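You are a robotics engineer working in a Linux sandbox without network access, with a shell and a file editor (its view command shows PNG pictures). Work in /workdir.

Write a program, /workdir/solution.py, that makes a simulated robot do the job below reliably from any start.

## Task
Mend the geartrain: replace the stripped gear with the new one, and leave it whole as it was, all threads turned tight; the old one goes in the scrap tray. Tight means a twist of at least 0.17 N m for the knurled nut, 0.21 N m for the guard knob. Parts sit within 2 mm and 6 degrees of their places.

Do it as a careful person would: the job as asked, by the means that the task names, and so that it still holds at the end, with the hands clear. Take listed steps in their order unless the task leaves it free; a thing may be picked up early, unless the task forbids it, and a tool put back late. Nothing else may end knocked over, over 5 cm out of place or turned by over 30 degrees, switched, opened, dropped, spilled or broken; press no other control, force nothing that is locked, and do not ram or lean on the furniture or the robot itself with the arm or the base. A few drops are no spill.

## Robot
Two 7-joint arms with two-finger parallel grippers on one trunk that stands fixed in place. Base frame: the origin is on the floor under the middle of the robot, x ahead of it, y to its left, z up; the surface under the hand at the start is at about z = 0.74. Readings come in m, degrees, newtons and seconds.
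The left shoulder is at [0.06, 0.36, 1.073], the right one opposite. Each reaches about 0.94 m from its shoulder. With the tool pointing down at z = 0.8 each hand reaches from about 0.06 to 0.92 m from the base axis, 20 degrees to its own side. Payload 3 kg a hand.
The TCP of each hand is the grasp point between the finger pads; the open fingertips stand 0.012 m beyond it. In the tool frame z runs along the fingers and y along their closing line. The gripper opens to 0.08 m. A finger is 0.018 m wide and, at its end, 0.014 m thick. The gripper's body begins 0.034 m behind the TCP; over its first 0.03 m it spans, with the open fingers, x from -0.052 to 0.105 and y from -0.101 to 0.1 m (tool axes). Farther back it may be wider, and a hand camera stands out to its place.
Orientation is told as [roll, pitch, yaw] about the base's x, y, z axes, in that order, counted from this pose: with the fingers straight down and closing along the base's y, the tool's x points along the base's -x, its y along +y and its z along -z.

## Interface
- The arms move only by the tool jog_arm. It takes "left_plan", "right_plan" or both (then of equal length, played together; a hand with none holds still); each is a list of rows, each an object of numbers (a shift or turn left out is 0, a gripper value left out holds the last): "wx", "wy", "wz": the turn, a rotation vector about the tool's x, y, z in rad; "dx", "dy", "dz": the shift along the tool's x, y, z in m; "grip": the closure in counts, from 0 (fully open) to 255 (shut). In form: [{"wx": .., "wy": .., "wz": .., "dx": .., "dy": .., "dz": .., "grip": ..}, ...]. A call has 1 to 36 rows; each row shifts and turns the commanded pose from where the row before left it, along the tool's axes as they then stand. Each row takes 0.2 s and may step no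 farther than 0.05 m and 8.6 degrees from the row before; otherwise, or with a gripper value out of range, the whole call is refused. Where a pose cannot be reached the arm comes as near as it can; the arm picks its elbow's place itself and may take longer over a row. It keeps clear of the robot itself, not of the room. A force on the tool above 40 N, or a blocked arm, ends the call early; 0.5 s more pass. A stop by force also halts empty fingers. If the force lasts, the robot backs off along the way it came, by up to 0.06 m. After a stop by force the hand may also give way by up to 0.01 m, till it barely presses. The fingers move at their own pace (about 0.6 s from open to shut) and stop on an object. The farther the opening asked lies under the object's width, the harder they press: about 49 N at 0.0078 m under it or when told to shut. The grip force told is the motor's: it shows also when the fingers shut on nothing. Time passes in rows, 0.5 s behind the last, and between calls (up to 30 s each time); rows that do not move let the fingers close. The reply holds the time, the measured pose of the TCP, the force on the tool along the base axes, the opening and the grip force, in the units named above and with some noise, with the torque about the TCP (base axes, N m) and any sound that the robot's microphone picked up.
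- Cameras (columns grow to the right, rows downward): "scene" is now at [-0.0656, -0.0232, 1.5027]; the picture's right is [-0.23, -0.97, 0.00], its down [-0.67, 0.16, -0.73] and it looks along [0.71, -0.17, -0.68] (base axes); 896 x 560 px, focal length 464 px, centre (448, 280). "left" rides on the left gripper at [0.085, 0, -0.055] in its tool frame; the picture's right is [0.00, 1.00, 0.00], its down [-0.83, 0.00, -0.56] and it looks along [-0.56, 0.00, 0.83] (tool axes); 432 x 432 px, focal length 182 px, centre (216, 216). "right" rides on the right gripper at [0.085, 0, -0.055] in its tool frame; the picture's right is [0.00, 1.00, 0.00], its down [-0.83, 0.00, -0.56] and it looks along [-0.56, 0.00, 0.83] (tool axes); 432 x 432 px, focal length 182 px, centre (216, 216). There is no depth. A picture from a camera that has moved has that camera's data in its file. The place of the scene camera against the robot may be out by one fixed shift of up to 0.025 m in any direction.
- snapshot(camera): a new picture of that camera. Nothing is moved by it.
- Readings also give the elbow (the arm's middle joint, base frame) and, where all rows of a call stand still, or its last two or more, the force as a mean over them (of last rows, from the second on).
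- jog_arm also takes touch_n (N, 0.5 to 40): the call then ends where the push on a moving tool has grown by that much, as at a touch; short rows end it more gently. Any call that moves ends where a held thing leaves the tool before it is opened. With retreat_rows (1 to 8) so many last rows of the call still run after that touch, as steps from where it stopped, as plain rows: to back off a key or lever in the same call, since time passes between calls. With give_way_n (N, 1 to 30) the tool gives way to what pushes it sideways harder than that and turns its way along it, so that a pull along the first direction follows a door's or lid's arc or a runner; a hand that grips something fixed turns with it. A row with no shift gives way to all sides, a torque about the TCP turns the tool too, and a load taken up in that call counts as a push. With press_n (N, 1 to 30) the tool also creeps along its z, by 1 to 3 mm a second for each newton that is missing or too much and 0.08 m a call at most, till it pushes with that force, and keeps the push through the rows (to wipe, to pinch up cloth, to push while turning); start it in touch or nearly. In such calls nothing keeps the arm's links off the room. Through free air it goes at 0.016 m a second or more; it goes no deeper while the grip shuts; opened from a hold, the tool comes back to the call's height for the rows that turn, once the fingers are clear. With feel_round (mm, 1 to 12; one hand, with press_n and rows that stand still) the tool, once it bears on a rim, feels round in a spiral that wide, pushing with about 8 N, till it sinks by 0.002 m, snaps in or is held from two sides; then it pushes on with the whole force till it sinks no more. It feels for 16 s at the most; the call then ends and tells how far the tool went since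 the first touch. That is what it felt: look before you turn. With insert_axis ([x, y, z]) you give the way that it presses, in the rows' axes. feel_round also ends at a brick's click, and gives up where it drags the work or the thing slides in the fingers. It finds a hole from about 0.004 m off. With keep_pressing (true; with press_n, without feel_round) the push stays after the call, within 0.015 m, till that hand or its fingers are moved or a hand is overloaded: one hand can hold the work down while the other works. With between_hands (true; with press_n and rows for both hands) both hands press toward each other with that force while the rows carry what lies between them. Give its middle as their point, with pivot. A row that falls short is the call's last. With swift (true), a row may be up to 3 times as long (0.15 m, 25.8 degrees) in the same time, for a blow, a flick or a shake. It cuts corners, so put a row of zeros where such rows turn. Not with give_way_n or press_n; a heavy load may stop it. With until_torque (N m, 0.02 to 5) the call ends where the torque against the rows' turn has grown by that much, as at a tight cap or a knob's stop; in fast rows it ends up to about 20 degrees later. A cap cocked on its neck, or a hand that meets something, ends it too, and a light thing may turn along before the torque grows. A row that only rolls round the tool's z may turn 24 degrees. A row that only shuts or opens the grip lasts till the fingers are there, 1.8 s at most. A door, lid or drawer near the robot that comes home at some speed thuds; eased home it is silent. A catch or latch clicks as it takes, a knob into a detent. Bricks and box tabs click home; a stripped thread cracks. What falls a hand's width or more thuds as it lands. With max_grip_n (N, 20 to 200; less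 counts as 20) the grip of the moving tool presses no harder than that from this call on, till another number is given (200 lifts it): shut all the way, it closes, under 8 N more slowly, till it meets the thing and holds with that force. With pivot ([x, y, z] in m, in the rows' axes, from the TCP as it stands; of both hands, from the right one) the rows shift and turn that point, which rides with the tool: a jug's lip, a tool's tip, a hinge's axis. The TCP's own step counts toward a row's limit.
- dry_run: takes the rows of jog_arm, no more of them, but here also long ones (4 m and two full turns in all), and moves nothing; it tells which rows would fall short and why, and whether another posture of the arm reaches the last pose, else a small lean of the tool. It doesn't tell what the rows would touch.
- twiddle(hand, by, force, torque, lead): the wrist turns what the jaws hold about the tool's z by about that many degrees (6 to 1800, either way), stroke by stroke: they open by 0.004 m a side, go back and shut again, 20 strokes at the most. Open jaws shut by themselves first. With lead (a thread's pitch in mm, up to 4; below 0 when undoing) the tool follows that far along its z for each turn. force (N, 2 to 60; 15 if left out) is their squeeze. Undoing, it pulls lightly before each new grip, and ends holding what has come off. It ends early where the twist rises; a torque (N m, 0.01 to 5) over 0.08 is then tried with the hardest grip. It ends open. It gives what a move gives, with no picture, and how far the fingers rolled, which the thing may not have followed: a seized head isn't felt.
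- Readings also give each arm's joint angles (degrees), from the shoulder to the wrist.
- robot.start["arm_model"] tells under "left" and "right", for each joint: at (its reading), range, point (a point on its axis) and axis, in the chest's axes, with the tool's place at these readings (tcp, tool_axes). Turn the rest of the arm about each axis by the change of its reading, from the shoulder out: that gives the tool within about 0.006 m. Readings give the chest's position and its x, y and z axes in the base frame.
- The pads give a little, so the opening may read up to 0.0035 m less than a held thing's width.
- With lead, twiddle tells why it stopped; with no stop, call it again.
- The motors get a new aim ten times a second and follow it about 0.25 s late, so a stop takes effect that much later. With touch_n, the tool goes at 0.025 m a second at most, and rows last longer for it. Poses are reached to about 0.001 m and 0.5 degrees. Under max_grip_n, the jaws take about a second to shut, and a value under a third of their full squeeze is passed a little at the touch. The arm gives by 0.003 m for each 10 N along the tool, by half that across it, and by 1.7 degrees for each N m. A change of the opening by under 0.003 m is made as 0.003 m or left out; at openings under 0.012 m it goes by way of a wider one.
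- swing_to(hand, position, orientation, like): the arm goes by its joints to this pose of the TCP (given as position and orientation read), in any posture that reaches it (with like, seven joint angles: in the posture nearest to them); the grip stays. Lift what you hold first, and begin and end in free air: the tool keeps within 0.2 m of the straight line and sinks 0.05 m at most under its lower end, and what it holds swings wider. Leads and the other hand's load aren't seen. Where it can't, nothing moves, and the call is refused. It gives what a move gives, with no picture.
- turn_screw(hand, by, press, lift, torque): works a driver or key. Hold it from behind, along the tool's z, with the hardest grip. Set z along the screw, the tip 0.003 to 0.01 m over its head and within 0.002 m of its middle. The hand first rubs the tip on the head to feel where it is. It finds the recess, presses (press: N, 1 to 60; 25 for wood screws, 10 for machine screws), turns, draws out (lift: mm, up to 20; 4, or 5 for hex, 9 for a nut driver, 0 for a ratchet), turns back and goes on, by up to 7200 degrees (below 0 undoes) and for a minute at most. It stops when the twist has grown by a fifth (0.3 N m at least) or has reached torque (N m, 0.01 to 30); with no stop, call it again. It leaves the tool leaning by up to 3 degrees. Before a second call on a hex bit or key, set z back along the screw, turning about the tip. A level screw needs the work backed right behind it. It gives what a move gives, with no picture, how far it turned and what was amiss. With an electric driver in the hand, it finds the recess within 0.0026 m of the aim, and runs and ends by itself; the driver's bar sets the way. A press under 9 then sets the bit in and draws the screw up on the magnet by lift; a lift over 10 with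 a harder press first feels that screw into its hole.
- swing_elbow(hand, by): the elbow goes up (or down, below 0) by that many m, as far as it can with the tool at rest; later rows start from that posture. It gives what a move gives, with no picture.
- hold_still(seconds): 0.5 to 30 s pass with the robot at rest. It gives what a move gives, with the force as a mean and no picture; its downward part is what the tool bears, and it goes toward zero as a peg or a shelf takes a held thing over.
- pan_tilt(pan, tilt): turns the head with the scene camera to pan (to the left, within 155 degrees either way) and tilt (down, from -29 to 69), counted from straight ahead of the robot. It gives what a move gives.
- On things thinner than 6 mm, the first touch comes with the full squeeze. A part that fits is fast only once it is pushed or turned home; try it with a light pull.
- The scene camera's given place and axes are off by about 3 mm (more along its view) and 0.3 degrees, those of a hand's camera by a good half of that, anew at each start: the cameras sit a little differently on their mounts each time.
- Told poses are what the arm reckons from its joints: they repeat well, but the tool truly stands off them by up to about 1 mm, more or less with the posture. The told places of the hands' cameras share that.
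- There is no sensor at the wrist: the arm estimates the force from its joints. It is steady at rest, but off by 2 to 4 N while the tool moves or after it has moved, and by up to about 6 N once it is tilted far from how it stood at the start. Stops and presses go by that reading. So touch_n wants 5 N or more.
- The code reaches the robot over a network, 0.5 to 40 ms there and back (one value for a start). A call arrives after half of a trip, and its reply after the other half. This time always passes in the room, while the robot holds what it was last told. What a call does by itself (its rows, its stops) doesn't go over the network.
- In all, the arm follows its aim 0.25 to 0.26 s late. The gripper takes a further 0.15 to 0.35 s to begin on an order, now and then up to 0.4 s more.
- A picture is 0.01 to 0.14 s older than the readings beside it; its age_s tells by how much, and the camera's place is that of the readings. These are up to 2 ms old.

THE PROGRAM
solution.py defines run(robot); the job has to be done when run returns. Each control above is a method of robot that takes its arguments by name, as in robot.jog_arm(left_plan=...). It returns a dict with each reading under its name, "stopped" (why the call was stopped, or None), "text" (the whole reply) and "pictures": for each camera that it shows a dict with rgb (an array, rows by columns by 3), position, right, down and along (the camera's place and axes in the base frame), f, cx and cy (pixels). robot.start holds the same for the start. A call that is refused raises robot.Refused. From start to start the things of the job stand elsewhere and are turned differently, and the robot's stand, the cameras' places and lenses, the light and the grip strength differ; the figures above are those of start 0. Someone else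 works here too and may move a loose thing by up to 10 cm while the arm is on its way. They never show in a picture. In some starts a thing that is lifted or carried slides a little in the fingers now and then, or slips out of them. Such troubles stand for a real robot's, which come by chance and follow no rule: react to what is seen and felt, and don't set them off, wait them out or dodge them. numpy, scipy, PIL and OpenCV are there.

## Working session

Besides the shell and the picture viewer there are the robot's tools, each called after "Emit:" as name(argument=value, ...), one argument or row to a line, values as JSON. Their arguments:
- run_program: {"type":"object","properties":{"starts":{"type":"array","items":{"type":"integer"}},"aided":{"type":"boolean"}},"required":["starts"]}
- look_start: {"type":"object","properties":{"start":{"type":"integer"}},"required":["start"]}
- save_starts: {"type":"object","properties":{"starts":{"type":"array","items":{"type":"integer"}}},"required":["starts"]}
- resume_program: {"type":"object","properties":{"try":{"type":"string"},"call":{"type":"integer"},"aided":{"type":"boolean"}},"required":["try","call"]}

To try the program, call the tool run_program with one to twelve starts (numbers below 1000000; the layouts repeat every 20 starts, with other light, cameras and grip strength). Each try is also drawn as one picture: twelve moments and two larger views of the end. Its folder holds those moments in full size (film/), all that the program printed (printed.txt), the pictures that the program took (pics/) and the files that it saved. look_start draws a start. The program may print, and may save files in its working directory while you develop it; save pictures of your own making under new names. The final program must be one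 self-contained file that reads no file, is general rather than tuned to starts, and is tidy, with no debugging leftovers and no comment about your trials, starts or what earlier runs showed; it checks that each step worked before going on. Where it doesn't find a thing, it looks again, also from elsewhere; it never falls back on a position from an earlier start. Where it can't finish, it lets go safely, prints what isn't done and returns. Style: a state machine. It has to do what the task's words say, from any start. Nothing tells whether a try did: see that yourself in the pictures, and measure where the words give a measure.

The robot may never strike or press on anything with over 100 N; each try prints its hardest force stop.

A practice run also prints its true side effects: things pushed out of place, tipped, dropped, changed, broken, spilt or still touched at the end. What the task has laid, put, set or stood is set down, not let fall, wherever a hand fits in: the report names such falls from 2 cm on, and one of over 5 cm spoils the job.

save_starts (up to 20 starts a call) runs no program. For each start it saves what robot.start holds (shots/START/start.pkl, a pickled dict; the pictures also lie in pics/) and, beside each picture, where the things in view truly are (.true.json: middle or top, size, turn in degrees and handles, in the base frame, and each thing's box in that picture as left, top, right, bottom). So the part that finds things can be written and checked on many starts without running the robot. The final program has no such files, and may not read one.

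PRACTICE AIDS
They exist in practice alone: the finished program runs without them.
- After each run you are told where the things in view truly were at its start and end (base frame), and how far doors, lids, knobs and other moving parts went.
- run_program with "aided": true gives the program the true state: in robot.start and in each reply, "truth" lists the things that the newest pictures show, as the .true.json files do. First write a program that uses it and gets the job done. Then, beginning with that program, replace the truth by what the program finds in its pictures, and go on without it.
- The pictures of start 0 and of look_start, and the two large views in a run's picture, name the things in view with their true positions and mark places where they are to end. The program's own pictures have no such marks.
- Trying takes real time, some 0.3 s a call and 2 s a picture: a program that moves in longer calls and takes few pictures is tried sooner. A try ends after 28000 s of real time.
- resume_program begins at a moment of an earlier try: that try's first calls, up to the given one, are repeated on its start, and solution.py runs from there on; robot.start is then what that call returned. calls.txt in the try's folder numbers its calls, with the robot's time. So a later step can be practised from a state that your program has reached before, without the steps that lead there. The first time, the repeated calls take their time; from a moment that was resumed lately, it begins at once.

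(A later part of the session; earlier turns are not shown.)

```bash
cd /workdir && cat part1b.py
```

```text
# ------------------------------------------------------------------------------- parts in any attitude

@dataclass
class Pose:
    """How a part lies: the middle of its body, its own axes as columns, and how plainly it showed."""
    centre: np.ndarray
    axes: np.ndarray
    score: float = 1.0

    @property
    def tilt(self):
        return np.degrees(np.arccos(np.clip(self.axes[2, 2], -1, 1)))

    def seen_from(self, position, axes):
        return Pose((self.centre - position) @ axes, axes.T @ self.axes)


def edge_field(view, spread):
    """The picture's edges at twice its size, as complex numbers of twice their direction."""
    rgb = cv2.resize(np.asarray(view.picture['rgb'], np.float32), None, fx=2, fy=2, interpolation=cv2.INTER_CUBIC)
    gy, gx = np.gradient(cv2.GaussianBlur(np.log(rgb.clip(0) + 15), (0, 0), 1.0), 0.5, axis=(0, 1))
    field = ((gx + 1j * gy) ** 2).sum(-1) / ((gx ** 2 + gy ** 2).sum(-1) + 0.002)
    field[2 * view.rows:] = 0
    return (ndimage.gaussian_filter(field.real, spread) + 1j * ndimage.gaussian_filter(field.imag, spread)).astype(np.complex64)


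def edge_pieces(kind):
    """Both ends of short pieces of a round part's edges, for a viewer who looks along its x-z plane."""
    def circle(radius, z, count):
        points = np.c_[polar((0, 0), radius, count), np.full(count, z)]
        return np.stack([points, np.roll(points, -1, 0)], 1)

    pieces = [circle(kind.bore, z, 10) for z in (0, kind.height)]
    for radius, bottom, top in kind.drums:
        if radius > 2 * kind.rim:
            pieces += [circle(radius, z, 30)[:, :1] * ((0.93, 0.93, 1), (1.07, 1.07, 1)) for z in (bottom, top)]
        else:
            flanks = [np.c_[np.zeros(4), np.full(4, side), np.linspace(bottom, top, 4)] for side in (radius, -radius)]
            pieces += [circle(radius, z, 20) for z in (bottom, top)] + [np.stack([f[:-1], f[1:]], 1) for f in flanks]
    return np.vstack(pieces)


def outlines(kind, centre, axes, camera):
    """The edge pieces of a round part at `centre` for each of the axes, and which of them the camera sees."""
    pieces, sight = edge_pieces(kind), normalised(camera - centre)
    frames = frames_about(axes, sight)
    rays = pieces.mean(1)[None, :, None] + (sight @ frames)[:, None, None] * np.arange(0.001, 0.04, 0.0025)[:, None]
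    reach, z = np.hypot(rays[..., 0], rays[..., 1]), rays[..., 2]
    hidden = [(reach < radius + (0.0027 if radius > 2 * kind.rim else -0.0003)) & (z > bottom + 0.0001) & (z < top - 0.0001)
              for radius, bottom, top in kind.drums]
    return centre + np.einsum('pek,ajk->apej', pieces - (0, 0, kind.height / 2), frames), ~np.any(hidden, axis=(0, 3))


def agreement(views, fields, kind, centre, axes, shifts):
    """How well the pictures' edges follow a round part's outline, for each of the axes and each shift of its centre."""
    total, lengths = 0, 0
    for view, field in zip(views, fields):
        ends, shown = outlines(kind, centre, axes, view.position)
        pixels = 2 * view.pixel(ends) + 0.5
        run = (pixels[:, :, 1] - pixels[:, :, 0]) @ (1, 1j) + 1e-9
        length = abs(run) * distance(view.position, centre) * shown
        weights = (-(run.conj() / abs(run)) ** 2 * length).astype(np.complex64)
        index = (np.round(pixels.mean(2)) @ (1, field.shape[1])).astype(np.int32)
        moved = (np.round(2 * (view.pixel(centre + shifts) - view.pixel(centre))) @ (1, field.shape[1])).astype(np.int32)
        total = total + (weights[:, None] @ field.take(index[:, :, None] + moved, mode='clip'))[:, 0].real
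        lengths = lengths + length.sum(1)[:, None]
    return total / np.sqrt(lengths * lengths.mean())


def find_round_poses(views, kind, tiles, known, table):
    """The likeliest poses of a round part within the tiles, above the table and off the known places, best first."""
    coarse, fine = ([edge_field(view, spread) for view in views] for spread in (2.0, 0.8))
    busy = np.min([ndimage.map_coordinates(ndimage.maximum_filter(abs(field), 25), 2 * view.pixel(tiles).T[::-1], order=0)
                   for view, field in zip(views, coarse)], axis=0)
    axes, shifts, guesses = sphere(100)[:50 * len(kind.drums)], cube(TILE / 2 - 0.0015, 0.003), []
    depths = -(frames_about(axes, UP)[:, 2] @ body_points(kind).T).min(1)
    for tile in tiles[busy > 0.4]:
        scores = agreement(views, coarse, kind, tile, axes, shifts)
        scores[depths[:, None] > tile[2] + shifts[:, 2] - table + 0.004] = -1
        scores[:, np.linalg.norm((tile + shifts)[:, None] - known, axis=-1).min(1) < 0.009] = -1
        for _ in range(2):
            i, j = np.unravel_index(scores.argmax(), scores.shape)
            guesses.append((scores[i, j], tile + shifts[j], axes[i]))
            scores[axes @ axes[i] > 0.5] = -1
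    poses = []
    for _, centre, axis in sorted(guesses, key=lambda guess: -guess[0])[:30]:
        for step, spread, fields in ((0.0012, 0.25, coarse), (0.0008, 0.15, fine), (0.0004, 0.06, fine)):
            axes, shifts = normalised(axis + spread * np.vstack([np.zeros(3), sphere(24)])), cube(2 * step, step)
            scores = agreement(views, fields, kind, centre, axes, shifts)
            i, j = np.unravel_index(scores.argmax(), scores.shape)
            centre, axis = centre + shifts[j], axes[i]
        if np.linalg.norm(centre - known, axis=1).min() > 0.006:
            poses.append(Pose(centre, frames_about(-axis if len(kind.drums) == 1 and axis[2] < 0 else axis, UP), scores.max()))
    return sorted(poses, key=lambda pose: -pose.score)


def body_colour(views, kind, pose):
    """The typical colour of a round part, and its brightness against the pictures as a whole."""
    points = pose.centre + np.c_[polar((0, 0), 0.7 * kind.rim, 16), np.zeros(16)] @ pose.axes.T
    colours = [cv2.remap(np.asarray(view.picture['rgb'], np.float32), view.pixel(points)[None].astype(np.float32), None,
                         cv2.INTER_LINEAR)[0] / view.white for view in views]
    colour = np.median(np.vstack(colours), axis=0)
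    return colour, colour.mean() / np.median([view.picture['rgb'][:view.rows] for view in views])


def yellow_patches(views, near, z):
    """Middles and directions of the large patches on the level z that most of the views show yellow."""
    xy = grid(near, 0.27, 0.003)
    yellow = np.mean([(yellowness(rgb) > 0.2) & seen for rgb, seen in (view.sample(xy, z) for view in views)], axis=0) > 0.4
    return [bounding_box(patch)[:2] for patch in blobs(yellow, xy) if len(patch) > 150]


def find_guard_pose(views, centre, angle):
    """The pose that best lays the guard's plate over the pale yellow of the pictures and its handle over the deep yellow."""
    def rim(grown):
        length, width = np.add(GUARD_HALF, grown)
        return [(side * x, side * y, 0) for side in (-1, 1) for x, y in
                [(x, width) for x in np.linspace(-0.1, 0.1, 12)] + [(length, y) for y in np.linspace(-0.018, 0.018, 4)]]

    handle = [(x, y, z) for x in (-0.018, 0, 0.018) for y in (-0.005, 0.005) for z in (0.0065, 0.0215)]
    groups = ((rim(-0.003), 0.35, 0), (rim(-0.014), 0.15, 0), (rim(0.005), -0.25, 0), (handle, 0.25, 1))
    points = np.vstack([group for group, _, _ in groups])
    weights, layers = np.vstack([[(weight / len(group), layer)] * len(group) for group, weight, layer in groups]).T
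    masks = []
    for view in views:
        tint = cv2.GaussianBlur(yellowness(view.picture['rgb'][:view.rows] / view.white), (0, 0), 1.0)
        masks.append(np.clip([(tint - 0.15) / 0.1, (tint - 0.85) / 0.2], -1, 1))

    def turned(tries):
        return Rotation.from_euler('xyz', tries[..., 3:], degrees=True).as_matrix()

    def overlap(tries):
        world = tries[:, None, :3] + points @ turned(tries).transpose(0, 2, 1)
        return np.mean([ndimage.map_coordinates(mask, np.broadcast_arrays(layers, *np.moveaxis(view.pixel(world), -1, 0)[::-1]),
                                                order=1) @ weights for view, mask in zip(views, masks)], axis=0)

    random, poses = np.random.default_rng(0), []
    for roll in range(-135, 181, 45):
        best = np.r_[centre, roll, 0, angle][None]
        for spread in np.geomspace(1, 0.02, 25):
            steps = spread * random.normal(size=(200, 6)) * (0.025, 0.025, 0.025, 25, 12, 15)
            tries = np.vstack([best, random.choice(best, 200) + steps])
            scores = overlap(tries)
            best = tries[np.argsort(-scores)[:10]]
        poses.append(Pose(best[0, :3], turned(best[0]), scores.max()))
    return max(poses, key=lambda pose: pose.score)


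def grips(kind, pose, facing):
    """The ways to grip a part, as (middle, closing line, width, skew); a skew grip turns the part as the fingers close."""
    along, across, axis = pose.axes.T
    if kind is GUARD:
        handle = pose.centre + HANDLE_TOP / 2 * axis
        ways = [(handle, across, 2 * HANDLE_HALF[1], 0), (handle, along, 2 * HANDLE_HALF[0], 0)]
    else:
        lines = [np.r_[unit(facing + turn), 0] for turn in range(0, 180, 5)]
        lines += [line for line in unit(np.arange(0, 180, 10)).T @ (along, across) if abs(line[2]) > 0.1]
        ways = []
        for (radius, bottom, top), line in itertools.product([drum for drum in kind.drums if drum[0] > 0.01], lines):
            middle = pose.centre + (bottom + top - kind.height) / 2 * axis
            points = pose.centre + body_points(kind) @ pose.axes.T
            if radius < max(kind.drums)[0]:
                points = points[(points - middle) @ axis > (bottom - top) / 2 + 0.001]
            span, slant = (points - middle) @ line, abs(line @ axis)
            ways.append((middle + (span.max() + span.min()) / 2 * line, line, np.ptp(span), min(slant, np.sqrt(1 - slant ** 2))))
    return [(middle, side * line, *rest) for middle, line, *rest in ways for side in (1, -1) if abs(line[2]) < 0.45]


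def releases(kind, held):
    """Ways to let go of a part that lies in the hand as `held`: (cost, pitch, height of the TCP), best first.

    The part is to end upright or near enough to settle so; the hand's body limits how low a tilted hand can go.
    """
    points, ways = held.centre + body_points(kind) @ held.axes.T, []
    for pitch in range(-35, 61, 5):
        axes = pitched(TOOL_DOWN, pitch)
        tilt = Pose(held.centre, axes @ held.axes).tilt
        depth = -(points @ axes[2]).min()
        fall = max(0.0, hand_depth(axes, 0) + 0.001 - depth)
        if fall < 0.012:
            ways.append((max(tilt - 25, 0) + 0.3 * tilt + 600 * fall + 0.05 * abs(pitch), pitch, depth + fall))
    return sorted(ways)
```

```bash
cd /workdir && cat part2.py
```

```text
def calibrate(sightings, places, z):
    """Camera mount and feature places that best explain sightings (picture, feature number, pixel) on the level z."""
    def misfit(guess):
        mount, lift, features = guess[:6], guess[6], guess[7:].reshape(-1, 2)
        errors = [(View(picture, mount).on_level(pixel, z + lift) - features[k]) / (0.002 * (picture['position'][2] - z))
                  for picture, k, pixel in sightings]
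        return np.r_[np.ravel(errors), mount[:3] / 0.003, mount[3:] / 0.004, lift / 0.0003]

    best = optimize.least_squares(misfit, np.r_[np.zeros(7), np.ravel(places)], x_scale=0.001, loss='soft_l1').x
    return best[:6], best[7:].reshape(-1, 2)


# --------------------------------------------------------------------------------------------------- arm

def row(shift=(0, 0, 0), turn=(0, 0, 0)):
    return {key: float(value) for key, value in zip(('dx', 'dy', 'dz', 'wx', 'wy', 'wz'), (*shift, *turn))}


def grip_row(opening):
    return {**row(), 'grip': float(np.clip(255 * (1 - opening / FULL_OPENING), 0, 255))}


def twist_rows(clockwise, per_row=22.5):
    """Rows that roll the tool and follow the lead of the thread."""
    count = int(np.ceil(abs(clockwise) / per_row))
    return [row((0, 0, THREAD_PITCH * clockwise / 360 / count), (0, 0, np.radians(clockwise) / count))] * count


def read_axes(orientation):
    return Rotation.from_euler('xyz', orientation, degrees=True).as_matrix() @ TOOL_DOWN


class Arm:
    """The right arm. Rows start from the commanded pose, so that pose is tracked as the aim."""

    def __init__(self, robot):
        self.robot = robot
        self.reading = robot.start
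        self.load_width = None
        self.aim, self.aim_axes = self.position, self.axes
        self.kept_axes = None
        picture = robot.start['pictures']['right']
        self.camera = np.array([picture['position'] - self.position, *(picture[key] for key in CAMERA_AXES)]) @ self.axes

    @property
    def position(self):
        return np.array(self.reading['right_position'], float)

    @property
    def axes(self):
        return read_axes(self.reading['right_orientation'])

    @property
    def opening(self):
        return self.reading['right_gripper_width']

    @property
    def yaw(self):
        return yaw_over(self.aim[:2], self.aim_axes)

    @property
    def squeezing(self):
        return self.reading['right_grip_force'] > 5

    def adopt(self, share=1.0):
        """Pull the aim toward the measured pose; right only while nothing loads the hand."""
        turn = Rotation.from_matrix(self.aim_axes.T @ self.axes).as_rotvec()
        self.aim = self.aim + share * (self.position - self.aim)
        self.aim_axes = self.aim_axes @ Rotation.from_rotvec(share ** 2 * turn).as_matrix()

    def note(self, reading):
        self.reading = reading
        if self.load_width and self.opening < self.load_width - 0.006:
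            self.load_width = None
            self.adopt()
            raise Dropped('it slipped out of the fingers')

    def play(self, rows, **options):
        """Run the rows; tell whether something stopped them."""
        for first in range(0, len(rows), 36):
            plan = rows[first:first + 36]
            reading = self.robot.jog_arm(right_plan=plan, **options)
            for step in plan:
                self.aim = self.aim + self.aim_axes @ [step['dx'], step['dy'], step['dz']]
                self.aim_axes = self.aim_axes @ Rotation.from_rotvec([step['wx'], step['wy'], step['wz']]).as_matrix()
            self.note(reading)
            if reading['stopped'] or 'feel_round' in options:
                self.adopt()
                return bool(reading['stopped'])
            if 'press_n' in options:
                self.aim[2] = self.position[2]
        return False

    def rows_through(self, waypoints, step):
        """Rows that lead the aim through waypoints (position, yaw) in straight lines."""
        rows, position, axes, yaw = [], self.aim, self.aim_axes, self.yaw
        for goal, goal_yaw in waypoints:
            count = int(max(distance(goal, position) / step, abs(goal_yaw - yaw) / 8)) + 1
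            for *point, yaw in np.linspace((*position, yaw), (*goal, goal_yaw), count + 1)[1:]:
                wanted = tool_axes(np.array(point[:2]), yaw) if self.kept_axes is None else self.kept_axes
                turn = Rotation.from_matrix(axes.T @ wanted).as_rotvec()
                pieces = int(np.degrees(np.linalg.norm(turn)) / 8.4) + 1
                for _ in range(pieces):
                    rows.append(row((point - position) @ axes / pieces, turn / pieces))
                    axes = axes @ Rotation.from_rotvec(turn / pieces).as_matrix()
                position = np.array(point)
        return rows

    def follow(self, waypoints, step=0.025, **options):
        """Go through free air."""
        stopped = self.play(self.rows_through(waypoints, step), **options)
        if stopped or distance(self.position, self.aim) > 0.005:
            self.adopt()
            raise Trouble('the hand did not get where it was going')
        self.adopt(0.5)

    def move(self, xy, z, yaw=None, **options):
        self.follow([(np.r_[xy, z], self.yaw if yaw is None else yaw)], **options)

    def shift(self, xy, z, step=0.004, **options):
        """Go a short way, maybe in touch with something; tell whether that stopped the hand."""
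        return self.play(self.rows_through([(np.r_[xy, z], self.yaw)], step), **options)

    def feel_down(self, z, touch_n=7):
        """Sink till the hand touches, at most to a little under z; tell how far above z it stands."""
        if self.aim[2] > z + 0.012 and self.shift(self.aim[:2], z + 0.008, touch_n=touch_n):
            return self.position[2] - z
        self.shift(self.aim[:2], z - 0.005, step=0.002, touch_n=touch_n)
        return self.position[2] - z

    def keep_axes(self, axes):
        """Turn on the spot to these axes and keep them in the moves that follow; None sets the tool upright again."""
        self.kept_axes = axes
        self.move(self.aim[:2], self.aim[2])

    def roll_to(self, yaw):
        """Spin the open hand about its own axis."""
        rows = [{**step, 'dz': 0.0} for step in twist_rows(self.yaw - yaw)] if abs(self.yaw - yaw) > 1 else []
        if self.play(rows):
            raise Trouble('the wrist was stopped')
        self.adopt(0.5)

    def open(self, opening):
        self.load_width = None
        self.play([grip_row(opening)])

    def shut(self):
        self.play([grip_row(0)])

    def comes_along(self, lift):
        """Pull gently at the gripped part; if its thread holds it, give way again."""
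        start = self.position[2]
        self.play([row((0, 0, -lift / 2))] * 2 + [row()])
        if self.position[2] - start > 0.4 * lift:
            return True
        self.shift(self.aim[:2], start)
        return False

    def picture(self):
        """A picture from the hand, with the camera placed by the pose of the tool that it rides on."""
        self.note(self.robot.hold_still(seconds=0.5))
        picture = self.robot.snapshot(camera='right')['pictures']['right']
        place, *axes = self.camera @ self.axes.T
        return {**picture, 'position': self.position + place, **dict(zip(CAMERA_AXES, axes))}

    def rest_left_hand(self):
        way = (LEFT_HAND_REST - np.array(self.reading['left_position'])) @ read_axes(self.reading['left_orientation'])
        count = int(np.linalg.norm(way) / 0.04) + 1
        self.note(self.robot.jog_arm(left_plan=[row(way / count)] * count))


# ------------------------------------------------------------------------------------------------- bench

@dataclass(eq=False)
class Part:
    """A part, its place on the geartrain (home), and where it is now; `foot` counts from the table."""
    name: str
    kind: Kind
    home: np.ndarray
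    xy: np.ndarray
    foot: float
    angle: float = 0.0
    mounted: bool = False
    held: bool = False
    rusty: bool = False

    def points(self, table):
        foot = table + self.foot
        if self.kind is GUARD:
            return np.vstack([slab(self.xy, self.angle, GUARD_HALF, foot + GUARD.height),
                              slab(self.xy, self.angle, HANDLE_HALF, foot + HANDLE_TOP)])
        if self.kind is GEAR:
            return np.vstack([disc(self.xy, GEAR.radius, foot + TEETH_TOP), disc(self.xy, GEAR.rim, foot + GEAR.height)])
        return disc(self.xy, self.kind.radius, foot + self.kind.height)

    def pose(self, table):
        axes = Rotation.from_euler('z', self.angle, degrees=True).as_matrix()
        return Pose(np.r_[self.xy, table + self.foot + self.kind.height / 2], axes)

    def has_colour(self, rgb):
        if self.kind is NUT:
            return yellowness(rgb) > 0.2
        return redness(rgb) > 0.1 and yellowness(rgb) < 0.4 if self.rusty else abs(redness(rgb)) < 0.15 and abs(yellowness(rgb)) < 0.3

    def fits_ring(self, view, xy, z):
        """Whether the ring that shows at xy can be this part's top face."""
        kind = self.kind
        if kind is GEAR and find_teeth(view, xy, z - GEAR.height + TEETH_TOP, TEETH)[1] < (0.12 if self.rusty else 0.25):
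            return False
        return self.has_colour(view.colour(xy, np.linspace(kind.bore, kind.rim, 7)[2:5], z))

    def fits_pose(self, views, pose):
        """Whether the body that shows in that pose can be this part: the knobs are black, collar and new gear bright."""
        colour, brightness = body_colour(views, self.kind, pose)
        return self.has_colour(colour) and (self.kind is NUT or self.rusty or (brightness < 0.42) == (self.kind is KNOB))


def inside(xy, centre, angle, half):
    return bool(np.all(abs(np.array([unit(angle), unit(angle + 90)]) @ (xy - centre)) < half))


class Bench:
    """What is known of the table and the things on it."""
    CELL = 0.002

    def __init__(self, knob_places):
        self.table = TABLE_GUESS
        self.parts = []
        self.shafts = []
        self.tray = None
        self.set_posts(knob_places)
        self.cells = grid(self.centre, 0.45, self.CELL)
        self.bare = np.zeros(self.cells.shape[:2], bool)
        self.seen = np.zeros(self.cells.shape[:2], bool)
        self.clutter = np.empty((0, 3))
        self.strays = np.empty((0, 2))

    def set_posts(self, places):
        self.posts = sorted(places, key=lambda xy: xy[1])
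        self.centre = np.mean(self.posts, axis=0)
        self.angle = bearing(self.posts[1] - self.posts[0])
        self.facing = self.angle - 90

    def at(self, left, front):
        return placed((left, front), self.centre, self.angle)

    def local(self, xy):
        """How far a place lies to the left and in front of the geartrain's middle."""
        return np.array([unit(self.angle), unit(self.angle + 90)]) @ (xy - self.centre)

    def by_lane(self, start, goal):
        """Corners of the way for a carried part, which keeps it over bare table as long as can be."""
        if distance(start, goal) < 0.04:
            return [start, goal]
        return [start, self.at(self.local(start)[0], LANE), self.at(self.local(goal)[0], LANE), goal]

    def add_view(self, view):
        bare, seen = bare_table(view, self.cells, self.table)
        self.bare |= bare
        self.seen |= seen

    def finish_map(self):
        """Keep the one large bare patch, and take what stands behind the geartrain for tall."""
        labels, _ = ndimage.label(ndimage.binary_opening(self.bare, iterations=2))
        self.bare = labels == np.bincount(labels.ravel())[1:].argmax() + 1
        by_gear = np.linalg.norm(self.cells - self.parts[-1].xy, axis=-1) < 0.06
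        self.bare = ~large_patches(~self.bare, np.where(by_gear, 1800, 15))
        covered = ~self.bare & ((self.cells - self.centre) @ unit(self.facing) > 0.07)
        for xy, radius in [(self.tray[0], 0.09)] + [(part.xy, 0.05) for part in self.parts]:
            covered &= np.linalg.norm(self.cells - xy, axis=-1) > radius
        tops = np.minimum(2 * self.CELL * ndimage.distance_transform_edt(covered), 0.16)
        self.clutter = np.dstack([self.cells, tops])[::4, ::4][(covered & self.seen)[::4, ::4]]

    def obstacles(self, apart_from=None):
        """Points on top of everything that the hand could meet, apart from one part and the shaft that it is on."""
        table = self.table
        things = [self.clutter + (0, 0, table), slab(self.centre, self.angle, PLATE_HALF, table + PLATE_TOP)]
        things += [disc(post, 0.008, table + POST_TOP) for post in self.posts]
        for xy, count in self.shafts:
            things.append(disc(xy, NUT.radius, table + SEAT[NUT] + NUT.height))
            things.append(disc(xy, (count + 2) * PITCH_RADIUS_PER_TOOTH, table + SEAT[GEAR] + TEETH_TOP))
        if not self.shafts:
            things.append(slab(self.centre, self.angle, (0.08, 0.03), table + SEAT[NUT] + NUT.height))
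        if self.tray:
            box = slab(*self.tray, TRAY_HALF, table + TRAY_TOP)
            things.append(box[[not inside(point[:2], *self.tray, np.subtract(TRAY_HALF, 0.006)) for point in box]])
        things += [part.points(table) for part in self.parts if not part.held and part is not apart_from]
        return np.vstack(things)

    def highest(self, places, reach, apart_from):
        """The top of the highest thing within reach of the places."""
        obstacles = self.obstacles(apart_from)
        near = np.linalg.norm(obstacles[:, None, :2] - places, axis=-1).min(1) < reach
        return np.max(obstacles[near, 2], initial=self.table)

    def known_middles(self, apart_from):
        """Places at which round things other than the given part stand."""
        middles = [part.pose(self.table).centre for part in self.parts if part.kind is not GUARD and part is not apart_from]
        shafts = [xy for xy, _ in self.shafts] or [self.at(left, 0) for left in np.arange(-0.07, 0.07, 0.007)]
        return np.array(middles + [np.r_[xy, self.table + z] for xy in shafts + self.posts for z in np.arange(0.024, 0.06, 0.005)])

    def tiles(self, place, apart_from):
        """Middles of the cubes round a place in which the middle of a lost part can lie."""
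        return np.array([np.r_[xy, z] for xy in grid(place, 2 * TILE, TILE).reshape(-1, 2)
                         for z in np.arange(self.table + 0.012 + PLATE_TOP * inside(xy, self.centre, self.angle, PLATE_HALF),
                                            self.highest([xy], 0.035, apart_from) + 0.04, TILE)])

    def suspects(self, views, part, near):
        """Places where a lost round part may lie: first what newly covers the table, then the things on it."""
        shown = [bare_table(view, self.cells, self.table) for view in views]
        covered = np.sum([seen for _, seen in shown], axis=0) >= 2
        covered &= self.bare & ~np.any([large_patches(bare, 750) for bare, _ in shown], axis=0)
        loose = [other for other in self.parts if other is not part and not other.mounted]
        covered &= self.room_about([other.points(0) for other in loose] + [slab(*self.tray, TRAY_HALF, 0)]) > 0.008
        self.strays = self.cells[large_patches(ndimage.binary_opening(covered, np.ones((3, 3))), 20)]
        places, left = [], self.strays
        while len(left):
            first = left[np.linalg.norm(left - near, axis=1).argmin()]
            places.append(left[np.linalg.norm(left - first, axis=1) < 0.05].mean(0))
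            left = left[np.linalg.norm(left - places[-1], axis=1) > 0.04]
        things = [self.at(aside, 0) for aside in (-0.09, 0, 0.09)] + [self.tray[0]]
        things += [other.xy + aside * unit(other.angle) for other in loose
                   for aside in ((-0.08, 0, 0.08) if other.kind is GUARD else (0,))]
        ranked = [(distance(xy, near) + 0.12 * (k >= len(places)), xy) for k, xy in enumerate(places + things)]
        return [xy for rank, xy in sorted(ranked, key=lambda pair: pair[0]) if rank < 0.3]

    def room_about(self, things, free=None):
        """For each cell, how far it lies from the points of the things, and from cells that are not free."""
        free = np.ones_like(self.bare) if free is None else free.copy()
        for points in things:
            index = np.round((points[:, :2] - self.cells[0, 0]) / self.CELL).astype(int).clip(0, len(free) - 1)
            free[index[:, 0], index[:, 1]] = False
        return ndimage.distance_transform_edt(free) * self.CELL

    def best_yaw(self, part, xy, z, opening, yaws=None):
        """The yaw that leaves the hand most room with its TCP at xy, z, and that room."""
        obstacles = self.obstacles(part)
        reach = np.linalg.norm(obstacles[:, :2] - xy, axis=1)
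        obstacles = np.minimum(obstacles[(reach > part.kind.radius + 0.001) & (reach < 0.16)], (np.inf, np.inf, z + 0.06))
        low, high = wrist_range(xy)
        yaws = [yaw for yaw in (np.arange(-180, 240, 5.0) if yaws is None else yaws) if low <= yaw <= high]
        rooms = [min(0.012, clearance(obstacles, np.r_[xy, z], tool_axes(xy, yaw), opening)) if len(obstacles) else 0.012
                 for yaw in yaws]
        return max(zip(yaws, rooms), key=lambda pair: pair[1] - 2e-5 * abs(pair[0] - self.facing - 10))

    def safe_height(self, obstacles, xy, yaw, load):
        """The lowest height at which the TCP may pass over xy with its load."""
        along, across = abs((obstacles[:, :2] - xy) @ np.array([unit(yaw), unit(yaw + 90)]).T).T
        below = max(FINGER_TIP, load.kind.hold if load else 0) + 0.03 * lean_at(xy)
        reach = GUARD_HALF[0] + 0.012 if load and load.kind is GUARD else 0.042
        under_fingers = obstacles[(along < reach) & (across < (0.05 if load else 0.07)), 2]
        under_palm = obstacles[(along < 0.115) & (across < 0.115), 2]
        return max(np.max(under_fingers, initial=self.table + TRAY_TOP) + below + 0.009,
                   np.max(under_palm, initial=self.table) - PALM + 0.012 + 0.1 * lean_at(xy))

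    def free_spots(self, part, near, taken, margin):
        """Places with that much bare table round the part, from which it can be picked up again: (xy, yaw), nearest first."""
        loose = [other.points(0) for other in self.parts if not other.held and not other.mounted and other is not part]
        room = self.room_about(loose + [slab(*self.tray, TRAY_HALF, 0), self.strays, *taken], self.bare)
        line = np.linspace(-0.088, 0.088, 9) if part.kind is GUARD else np.zeros(1)
        spots = [self.at(left, front) for left in np.arange(-0.32, 0.25, 0.01) for front in np.arange(0.09, 0.26, 0.005)]
        for spot in sorted(spots, key=lambda xy: distance(xy, near) + 0.2 * (self.local(xy)[1] < LANE + 0.05)):
            index = np.round((spot + np.outer(line, unit(self.angle)) - self.cells[0, 0]) / self.CELL).astype(int)
            if room[index[:, 0], index[:, 1]].min() > margin and not lean_at(spot):
                yaws = [self.angle] if part.kind is GUARD else None
                yaw, gap = self.best_yaw(part, spot, self.table + part.kind.hold, part.kind.width + 0.022, yaws)
                if gap > 0.006:
                    yield spot, yaw

    def free_spot(self, part, near, taken=()):
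        for spot in self.free_spots(part, near, taken, 0.039):
            return spot
        raise GiveUp(f'there is no free place for the {part.name}')

    def columns(self, xy, apart_from):
        """The obstacles round xy, with points down their sides, for a hand that comes at a slant."""
        tops = self.obstacles(apart_from)
        reach = np.linalg.norm(tops[:, :2] - xy, axis=1)
        points = np.vstack([tops[reach < 0.25]] + [tops[reach < 0.08] - depth * UP for depth in np.arange(0.012, 0.1, 0.012)])
        return points[points[:, 2] > self.table]

    def in_reach(self, position, axes, strain):
        """Whether the arm can take the pose without leaning toward what stands behind the geartrain."""
        wrist = position - WRIST_LENGTH * axes[:, 2]
        return (wrist_strain(position[:2], axes) <= strain and distance(wrist, (*SHOULDER, SHOULDER_HEIGHT)) < REACH + 0.01
                and self.local(wrist[:2])[1] > min(-0.08, self.local(position[:2])[1] - 0.01))

    def plan_grip(self, part, pose, failed):
        """A grip (position, axes, width) that clears the things round the part and lets it be stood up best."""
        obstacles = np.vstack([self.columns(pose.centre[:2], part), pose.centre + body_points(part.kind) @ pose.axes.T])
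        choices = []
        for middle, line, width, skew in grips(part.kind, pose, self.facing):
            down = frames_about(line, -UP)[:, 0]
            for pitch in range(-35, 56, 5):
                axes = pitched(np.c_[np.cross(line, down), line, down], pitch)
                ways = self.in_reach(middle, axes, 35) and releases(part.kind, pose.seen_from(middle - 0.006 * axes[:, 2], axes))
                if not ways:
                    continue
                cost = ways[0][0] + 0.15 * abs(pitch) + 30 * abs(line[2]) + 0.3 * wrist_strain(middle[:2], axes)
                cost += 300 * max(0.0, skew - 0.08) + 25 * sum(np.trace(axes.T @ other) > 2.9 for other in failed)
                lowest = self.table + 0.001 + hand_depth(axes, width + GRIP_ROOM)
                for aside, back in itertools.product((0, -0.004, 0.004), (0, 0.004, 0.007, 0.0098)):
                    position = middle + axes @ (aside, 0, -back)
                    if position[2] > lowest:
                        choices.append((cost + 1500 * abs(aside) + 1e5 * back ** 2, position, axes, width))
        best, best_cost = None, np.inf
        for cost, position, axes, width in sorted(choices, key=lambda choice: choice[0]):
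            if cost > best_cost:
                break
            room = clearance(obstacles, position, axes, width + GRIP_ROOM, width + 0.002)
            cost += 8000 * max(0.0, 0.005 - room)
            if room > -0.002 and cost < best_cost:
                best, best_cost = (position, axes, width), cost
        if best is None:
            raise GiveUp(f'the {part.name} lies where the fingers cannot get at it')
        return best

    def plan_release(self, part, held, near, taken):
        """Position and axes with which to let go of a part that lies in the hand as `held`."""
        for (_, pitch, height), margin in itertools.product(releases(part.kind, held), (0.065, 0.039)):
            for spot, _ in itertools.islice(self.free_spots(part, near, taken, margin), 0, 60, 6):
                obstacles, choices = self.columns(spot, part), []
                for yaw in self.angle + np.arange(-180, 180, 15):
                    axes = pitched(tool_axes(spot, yaw), pitch)
                    position = np.r_[spot - (axes @ held.centre)[:2], self.table + height]
                    in_line = part.kind is not GUARD or abs((axes @ held.axes)[:2, 0] @ unit(self.facing)) < 0.14
                    if in_line and self.in_reach(position, axes, 0):
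                        choices.append((clearance(obstacles, position, axes, FULL_OPENING), position, axes))
                room, position, axes = max(choices, key=lambda choice: choice[0], default=(0, None, None))
                if room > 0.008:
                    return position, axes
        raise GiveUp(f'there is no room to stand the {part.name} up')
```

```bash
cd /workdir && sed -n 1,380p part3.py
```

```text
# ----------------------------------------------------------------------------------------- state machine

class State(Enum):
    SURVEY = auto()
    MAP = auto()
    MEASURE = auto()
    NEXT = auto()
    IDENTIFY = auto()
    FETCH = auto()
    SEARCH = auto()
    SEIZE = auto()
    STAND = auto()
    UNSCREW = auto()
    PICK = auto()
    PARK = auto()
    SCRAP = auto()
    FIT = auto()
    TIGHTEN = auto()
    RECOVER = auto()
    INSPECT = auto()
    DONE = auto()


ERRANDS = [('right knob', State.PARK), ('left knob', State.PARK), ('guard', State.PARK), ('nut', State.PARK),
           ('collar', State.PARK), ('stripped gear', State.SCRAP), ('new gear', State.FIT), ('collar', State.FIT),
           ('nut', State.FIT), ('guard', State.FIT), ('right knob', State.FIT), ('left knob', State.FIT)]
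MOST_TROUBLES = 10
SURE_SCORE, LEAST_SCORE = 0.5, 0.33
TIGHT_TORQUE = 0.33


class Job:
    """Each state is a method that does one step, checks it, and names the next state."""

    def __init__(self, robot):
        self.robot = robot
        self.arm = Arm(robot)
        self.mount, self.white = np.zeros(6), np.ones(3)
        self.bench = None
        self.errands = list(ERRANDS)
        self.part = None
        self.troubles = 0
        self.blocked_spots = []
        self.guard_spot = None
        self.mesh_angle = 0.0
        self.in_hand = None
        self.offset, self.turn = np.zeros(3), 0.0
        self.turned = 0.0
        self.pose, self.seized = None, None
        self.failed_grips, self.false_places = [], []

    def run(self):
        state = State.SURVEY
        try:
            while state is not State.DONE:
                try:
                    state = getattr(self, state.name.lower())()
                except (Trouble, self.robot.Refused) as trouble:
                    state = self.after(trouble, state)
        except GiveUp as reason:
            self.stand_down()
            left = ', '.join(f'{goal.name.lower()} the {name}' for name, goal in self.errands)
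            print(f'Stopped, because {reason}. Not done: {left or "the last check"}.')
        else:
            print('The geartrain is mended and the stripped gear is in the scrap tray.')

    def after(self, trouble, state):
        """The state to go on with after a trouble."""
        subject = f'the {self.part.name}' if self.part else 'the geartrain'
        print(f'{state.name.capitalize()} {subject}: {trouble}.')
        if isinstance(trouble, Dropped):
            self.part.held, self.part.xy, self.part.foot = False, self.arm.position[:2], 0.0
        self.count_trouble()
        return State.RECOVER if self.part else state

    def count_trouble(self):
        self.troubles += 1
        if self.troubles > MOST_TROUBLES:
            raise GiveUp('the trouble does not end')

    # -- looking and moving

    def named(self, name):
        return next((part for part in self.bench.parts if part.name == name), None)

    def look(self, rows=ROWS_ABOVE_FINGERS):
        return View(self.arm.picture(), self.mount, self.white, rows)

    def top(self, part, foot=None):
        return self.bench.table + (part.foot if foot is None else foot) + part.kind.height

    def grip_height(self, part, foot=None):
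        return self.bench.table + (part.foot if foot is None else foot) + part.kind.hold

    def travel(self, xy, yaw, z=0.0):
        """Go over the things on the table to xy, no higher than need be, and end at z or the lowest safe height."""
        arm, bench = self.arm, self.bench
        load = self.part if self.part and self.part.held else None
        yaw = np.clip(yaw, *wrist_range(xy))
        corners = np.array(bench.by_lane(arm.aim[:2], xy) if load else [arm.aim[:2], xy])
        lengths = np.r_[0, np.linalg.norm(np.diff(corners, axis=0), axis=1).cumsum()]
        count = int(max(lengths[-1] / 0.015, abs(yaw - arm.yaw) / 7.5)) + 2
        places = np.column_stack([np.interp(np.linspace(0, lengths[-1], count), lengths, axis) for axis in corners.T])
        yaws = np.linspace(arm.yaw, yaw, count)
        obstacles = bench.obstacles()
        safe = np.array([bench.safe_height(obstacles, place, turn, load) for place, turn in zip(places, yaws)])
        heights = np.maximum(ndimage.maximum_filter1d(safe, 3), 0 if load else np.linspace(arm.aim[2], z, count))
        steps = abs(np.subtract.outer(np.arange(count), np.arange(count)))
        heights = (heights - 0.012 * steps).max(axis=1)
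        heights[0] = max(heights[0], arm.aim[2])
        waypoints = [(np.r_[place, height], turn) for place, height, turn in zip(places, heights, yaws)]
        arm.follow(waypoints + [(np.r_[xy, max(z, safe[-1])], yaw)])

    def look_over(self, xy, height, turn=0.0):
        self.travel(xy, self.bench.facing + turn, self.bench.table + height)
        return self.look()

    def look_round(self, xy, height, count):
        """Views of a place from all the sides that the wrist allows."""
        yaws = np.linspace(*wrist_range(xy), count) - self.bench.facing
        turns = yaws if self.arm.yaw - self.bench.facing < yaws.mean() else yaws[::-1]
        return [self.look_over(xy - 0.02 * unit(self.bench.facing + turn), height, turn) for turn in turns]

    def ring_near(self, view, kind, xy, z, reach=0.008, least=0.3):
        rings = find_rings(view, kind, xy, z, reach, least)
        return fit_ring(view, kind, rings[0][1], z) if rings else None

    def spot_part(self, view, part, reach):
        """The best sighting (score, xy) of an upright, loose part within reach of where it was, or None."""
        z = self.top(part)
        others = [view.on_level(view.pixel(np.r_[other.xy, self.top(other)]), z)
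                  for other in self.bench.parts if other is not part and other.kind is not GUARD]
        for score, xy in find_rings(view, part.kind, part.xy, z, reach):
            if all(distance(other, xy) > 0.008 for other in others) and part.fits_ring(view, xy, z):
                return score, fit_ring(view, part.kind, xy, z)
        return None

    def sight(self, part):
        """Look at the loose part under the hand and note exactly where it is; tell whether it shows."""
        if part.kind is GUARD:
            found = fit_guard(self.look(), part.xy, part.angle, self.top(part))
            if found:
                part.xy, part.angle = found[:2]
            return bool(found)
        view = self.look(ROWS_ABOVE_PALM)
        found = self.spot_part(view, part, 0.02)
        if found:
            part.xy = found[1]
            if part.kind is GEAR:
                part.angle = find_teeth(view, part.xy, self.bench.table + part.foot + TEETH_TOP, TEETH)[0]
        return bool(found)

    def likely_places(self, near):
        """Look down on the table round `near`, note what has been moved there, and tell where the lost part may be."""
        bench, part, guard = self.bench, self.part, self.named('guard')
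        views = self.look_round(near, 0.21, 3)
        for view in views:
            self.note_tray(view, near)
        if part is guard:
            return [middle for middle, _ in yellow_patches(views, near, bench.table + 0.03)]
        for view in views:
            found = not guard.mounted and find_box(view, yellowness, 0.2, GUARD_HALF, near, self.top(guard), 0.006)
            if found:
                guard.xy, guard.angle = found
        return bench.suspects(views, part, near)

    def examine(self, place):
        """Look closely at a place; give the poses in which the lost part seems to lie there."""
        bench, part = self.bench, self.part
        if part.kind is GUARD:
            views, z = self.look_round(place, 0.19, 4), bench.table + 0.03
            return [find_guard_pose(views, np.r_[middle, z], angle) for middle, angle in yellow_patches(views, place, z)[:1]]
        views = self.look_round(place, max(0.075, bench.highest([place], 0.06, part) - bench.table + 0.055), 4)
        known = np.vstack([bench.known_middles(part), *self.false_places])
        poses = find_round_poses(views, part.kind, bench.tiles(place, part), known, bench.table)
        return [pose for pose in poses if part.fits_pose(views, pose)]

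    def find_part(self):
        """The pose of the lost part: a sure one at once, a doubtful one only when its surroundings show no better."""
        bench, part = self.bench, self.part
        left, front = bench.local(part.xy)
        areas = [bench.at(left, np.clip(front, 0.03, 0.16))] + [bench.at(aside, 0.08) for aside in (-0.36, -0.18, 0, 0.18)]
        examined, poses = [], []
        for area in sorted(areas, key=lambda xy: distance(xy, areas[0])):
            for place in self.likely_places(area):
                if all(distance(place, other) > 0.025 for other in examined):
                    examined.append(place)
                    poses = sorted(poses + self.examine(place), key=lambda pose: -pose.score)
                    if poses and poses[0].score > SURE_SCORE:
                        return poses[0]
            if poses and poses[0].score > LEAST_SCORE:
                return poses[0]
        raise GiveUp(f'the {part.name} is nowhere to be seen')

    def viewpoints(self, near):
        """Places and hand turns to look from: first round `near`, then all along the table."""
        bench = self.bench
        left, front = bench.local(near)
        close = [(bench.at(left + aside, max(front, -0.02)), turn) for aside, turn in ((0, 0), (-0.09, 50), (0.09, -40))]
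        far = [(bench.at(aside, ahead), 0) for ahead in (0.1, -0.02) for aside in (-0.38, -0.19, 0, 0.17)]
        return close + sorted(far, key=lambda viewpoint: distance(viewpoint[0], near))

    def find_tray(self, near):
        for xy, turn in self.viewpoints(near):
            if self.note_tray(self.look_over(xy - 0.03 * unit(bearing(xy - SHOULDER)), 0.2, turn), near):
                return
        raise GiveUp('the scrap tray is nowhere to be seen')

    def note_tray(self, view, near):
        tray = find_box(view, redness, 0.65, TRAY_HALF, near, self.bench.table + TRAY_TOP, 0.009)
        self.bench.tray = tray or self.bench.tray
        return bool(tray)

    # -- holding a part

    def seen_in_hand(self):
        """How the held part shows in the hand, as lengths that change when it slides; None if it does not show."""
        arm, part = self.arm, self.part
        view = self.look(ROWS_ABOVE_FINGERS if part.kind is GUARD else ROWS_ABOVE_PALM)
        expected = arm.position + arm.axes @ (0, 0, part.kind.hold - part.kind.height)
        if part.kind is GUARD:
            found = fit_guard(view, expected[:2], arm.yaw, expected[2])
            return found and np.array([(found[0] - expected[:2]) @ unit(arm.yaw), found[2]])
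        xy = self.ring_near(view, part.kind, expected[:2], expected[2], 0.014, least=0.2)
        return None if xy is None else np.array([(xy - expected[:2]) @ unit(arm.yaw), 0.0])

    def take_hold(self):
        """Note that the part is in the hand, and how it sits there."""
        arm, part = self.arm, self.part
        arm.load_width = arm.opening
        part.held, part.mounted, self.seized = True, False, None
        self.offset = np.r_[(part.xy - arm.position[:2]) @ unit(arm.yaw), 0, 0]
        self.turn = wrap(part.angle - arm.yaw, 180)

    def check_hold(self):
        now = self.seen_in_hand()
        if self.in_hand is not None and (self.troubles < 3 if now is None else abs(now - self.in_hand).max() > 0.002):
            raise Trouble('it slid in the fingers')

    def let_go(self, xy, foot, wider=0.012):
        arm, part = self.arm, self.part
        arm.open(part.kind.width + wider)
        arm.adopt()
        part.held, part.xy, part.foot, part.angle = False, xy, foot, arm.yaw + self.turn
        arm.move(arm.aim[:2], arm.aim[2] + 0.03, step=0.01)

    def centre_on(self, part):
        """Bring the open fingers back round a part on its thread."""
        if distance(self.arm.aim, np.r_[part.home, self.grip_height(part)]) > 0.0007:
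            self.arm.shift(part.home, self.grip_height(part))

    def finish_errand(self):
        self.errands.pop(0)
        self.part, self.troubles = None, 0
        self.failed_grips, self.false_places = [], []
        return State.NEXT

    # -- states

    def survey(self):
        """Find the geartrain: roughly with the head, then by its two knobs with the hand."""
        arm = self.arm
        arm.rest_left_hand()
        for pan in (None, 0, -30, 25):
            if pan is not None:
                self.robot.pan_tilt(pan=pan, tilt=45)
            scene = View(self.robot.snapshot(camera='scene')['pictures']['scene'])
            scene.white = balanced(scene, (0.65, -0.1), 0.2, TABLE_GUESS)
            for guess in geartrain_guesses(scene, TABLE_GUESS):
                for back, aside in ((0.09, 0.0), (0.04, -0.06)):
                    arm.move(guess - (back, -aside), TABLE_GUESS + 0.26, 0, step=0.04)
                    view = self.look()
                    z = TABLE_GUESS + SEAT[KNOB] + KNOB.height
                    rings = find_rings(view, KNOB, guess, z, 0.16, least=0.35)
                    pairs = [(a[0] + b[0], a[1], b[1]) for k, a in enumerate(rings) for b in rings[:k]
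                             if abs(distance(a[1], b[1]) - 2 * POST_OFFSET) < 0.01]
                    if pairs:
                        self.bench = Bench(max(pairs, key=lambda pair: pair[0])[1:])
                        self.white = balanced(view, self.bench.at(0, 0.1), 0.2, TABLE_GUESS)
                        return State.MAP
        raise GiveUp('the geartrain is nowhere to be seen')

    def map(self):
        """Find the tray, the new gear and the free parts of the table."""
        bench = self.bench
        bench.parts = [Part(name, KNOB, post, post, SEAT[KNOB], mounted=True)
                       for name, post in zip(('right knob', 'left knob'), bench.posts)]
        bench.parts.append(Part('guard', GUARD, bench.centre, bench.centre, SEAT[GUARD], bench.angle, mounted=True))
        gear = Part('new gear', GEAR, None, bench.centre, 0.0)
        sightings = []
        for left, front in ((0, 0.09), (0.17, 0.07), (-0.2, 0.07), (-0.36, 0.03), (-0.17, -0.02), (0.15, -0.02)):
            gear.xy = bench.at(left, front)
            view = self.look_over(gear.xy, 0.25)
            bench.add_view(view)
            self.note_tray(view, gear.xy)
            sightings += filter(None, [self.spot_part(view, gear, 0.22)])
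            if left < 0 and sightings:
                break
        if not sightings:
            raise GiveUp('the new gear is nowhere to be seen')
        _, gear.xy = max(sightings, key=lambda sighting: sighting[0])
        bench.parts.append(gear)
        if not bench.tray:
            self.find_tray(bench.at(0.25, 0))
        bench.finish_map()
        return State.MEASURE

    def measure(self):
        """Feel the height of the table; fix the posts and the camera's mount from views of the knobs."""
        arm, bench = self.arm, self.bench
        right, left, guard = bench.parts[:3]
        spot, yaw = bench.free_spot(right, bench.at(0.08, 0.1))
        self.travel(spot, yaw)
        arm.shut()
        touches = []
        while len(touches) < 2 or abs(touches[-1] - touches[-2]) > 0.001:
            if len(touches) == 5:
                raise Trouble('the table could not be felt')
            arm.feel_down(min(touches, default=TABLE_GUESS + FINGER_TIP) - 0.001, touch_n=6)
            touches.append(arm.position[2])
            arm.move(spot, arm.aim[2] + 0.005)
        bench.table = np.mean(touches[-2:]) - FINGER_TIP
        arm.move(spot, bench.table + 0.06)
        arm.open(0.06)

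        z, sightings = self.top(right), []
        for number, knob in ((1, left), (0, right)):
            low, high = wrist_range(knob.xy)
            close = self.grip_height(knob) + 0.03
            poses = [(knob.xy + 0.02 * unit(bench.facing), bench.facing, close + 0.07)]
            poses += [(knob.xy, yaw, close) for yaw in (high, (low + high) / 2, low)]
            for xy, yaw, height in poses:
                self.travel(xy, yaw, height)
                view = self.look(ROWS_ABOVE_PALM)
                found = self.ring_near(view, KNOB, knob.xy, z, 0.012)
                if found is not None:
                    sightings.append((view.picture, number, view.pixel(np.r_[found, z])))
        if len(sightings) < 6:
            raise Trouble('the knobs did not show well')
        self.mount, posts = calibrate(sightings, bench.posts, z)
        bench.set_posts(posts)
        for part, home in zip((right, left, guard), (*bench.posts, bench.centre)):
            part.home = part.xy = home
        guard.angle = bench.angle
        self.guard_spot = bench.free_spot(guard, bench.at(0, PARKING_ROW))[0]
        return State.NEXT

    def next(self):
        if not self.errands:
            return State.INSPECT
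        self.part = self.named(self.errands[0][0])
        return State.FETCH if self.part else State.IDENTIFY

    def identify(self):
        """With the guard off, find the shafts, and which of them bears the rusty, stripped gear."""
        bench = self.bench
        z = bench.table + SEAT[NUT] + NUT.height
        view = self.look_over(bench.centre + 0.01 * self.troubles * unit(bench.facing), 0.14)
        nuts = [fit_ring(view, NUT, xy, z) for _, xy in find_rings(view, NUT, bench.centre, z, 0.08, least=0.35)
                if abs(bench.local(xy)[1]) < 0.005]
        rust = [redness(view.colour(xy, (0.017, 0.019), bench.table + SEAT[GEAR] + TEETH_TOP)) for xy in nuts]
        if len(nuts) != 3 or max(rust) < 0.12:
            raise Trouble('the stripped gear did not show')
        rough = nuts.pop(int(np.argmax(rust)))
        sightings = []
        low, high = wrist_range(rough)
        for yaw in (low + 180, low + 90, low):
            self.travel(rough, yaw, z + 0.032)
            sightings.append(self.ring_near(self.look(ROWS_ABOVE_PALM), NUT, rough, z, 0.004))
        shaft = np.mean([xy for xy in sightings if xy is not None] or [rough], axis=0)
        bench.shafts = [(xy, 2 * round((distance(xy, rough) / PITCH_RADIUS_PER_TOOTH - TEETH) / 2)) for xy in nuts]
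        bench.parts += [Part(name, kind, shaft, shaft, SEAT[kind], mounted=True, rusty=kind is GEAR)
                        for name, kind in (('nut', NUT), ('collar', COLLAR), ('stripped gear', GEAR))]
        self.named('new gear').home = shaft
        return State.NEXT

    def fetch(self):
        part = self.part
```

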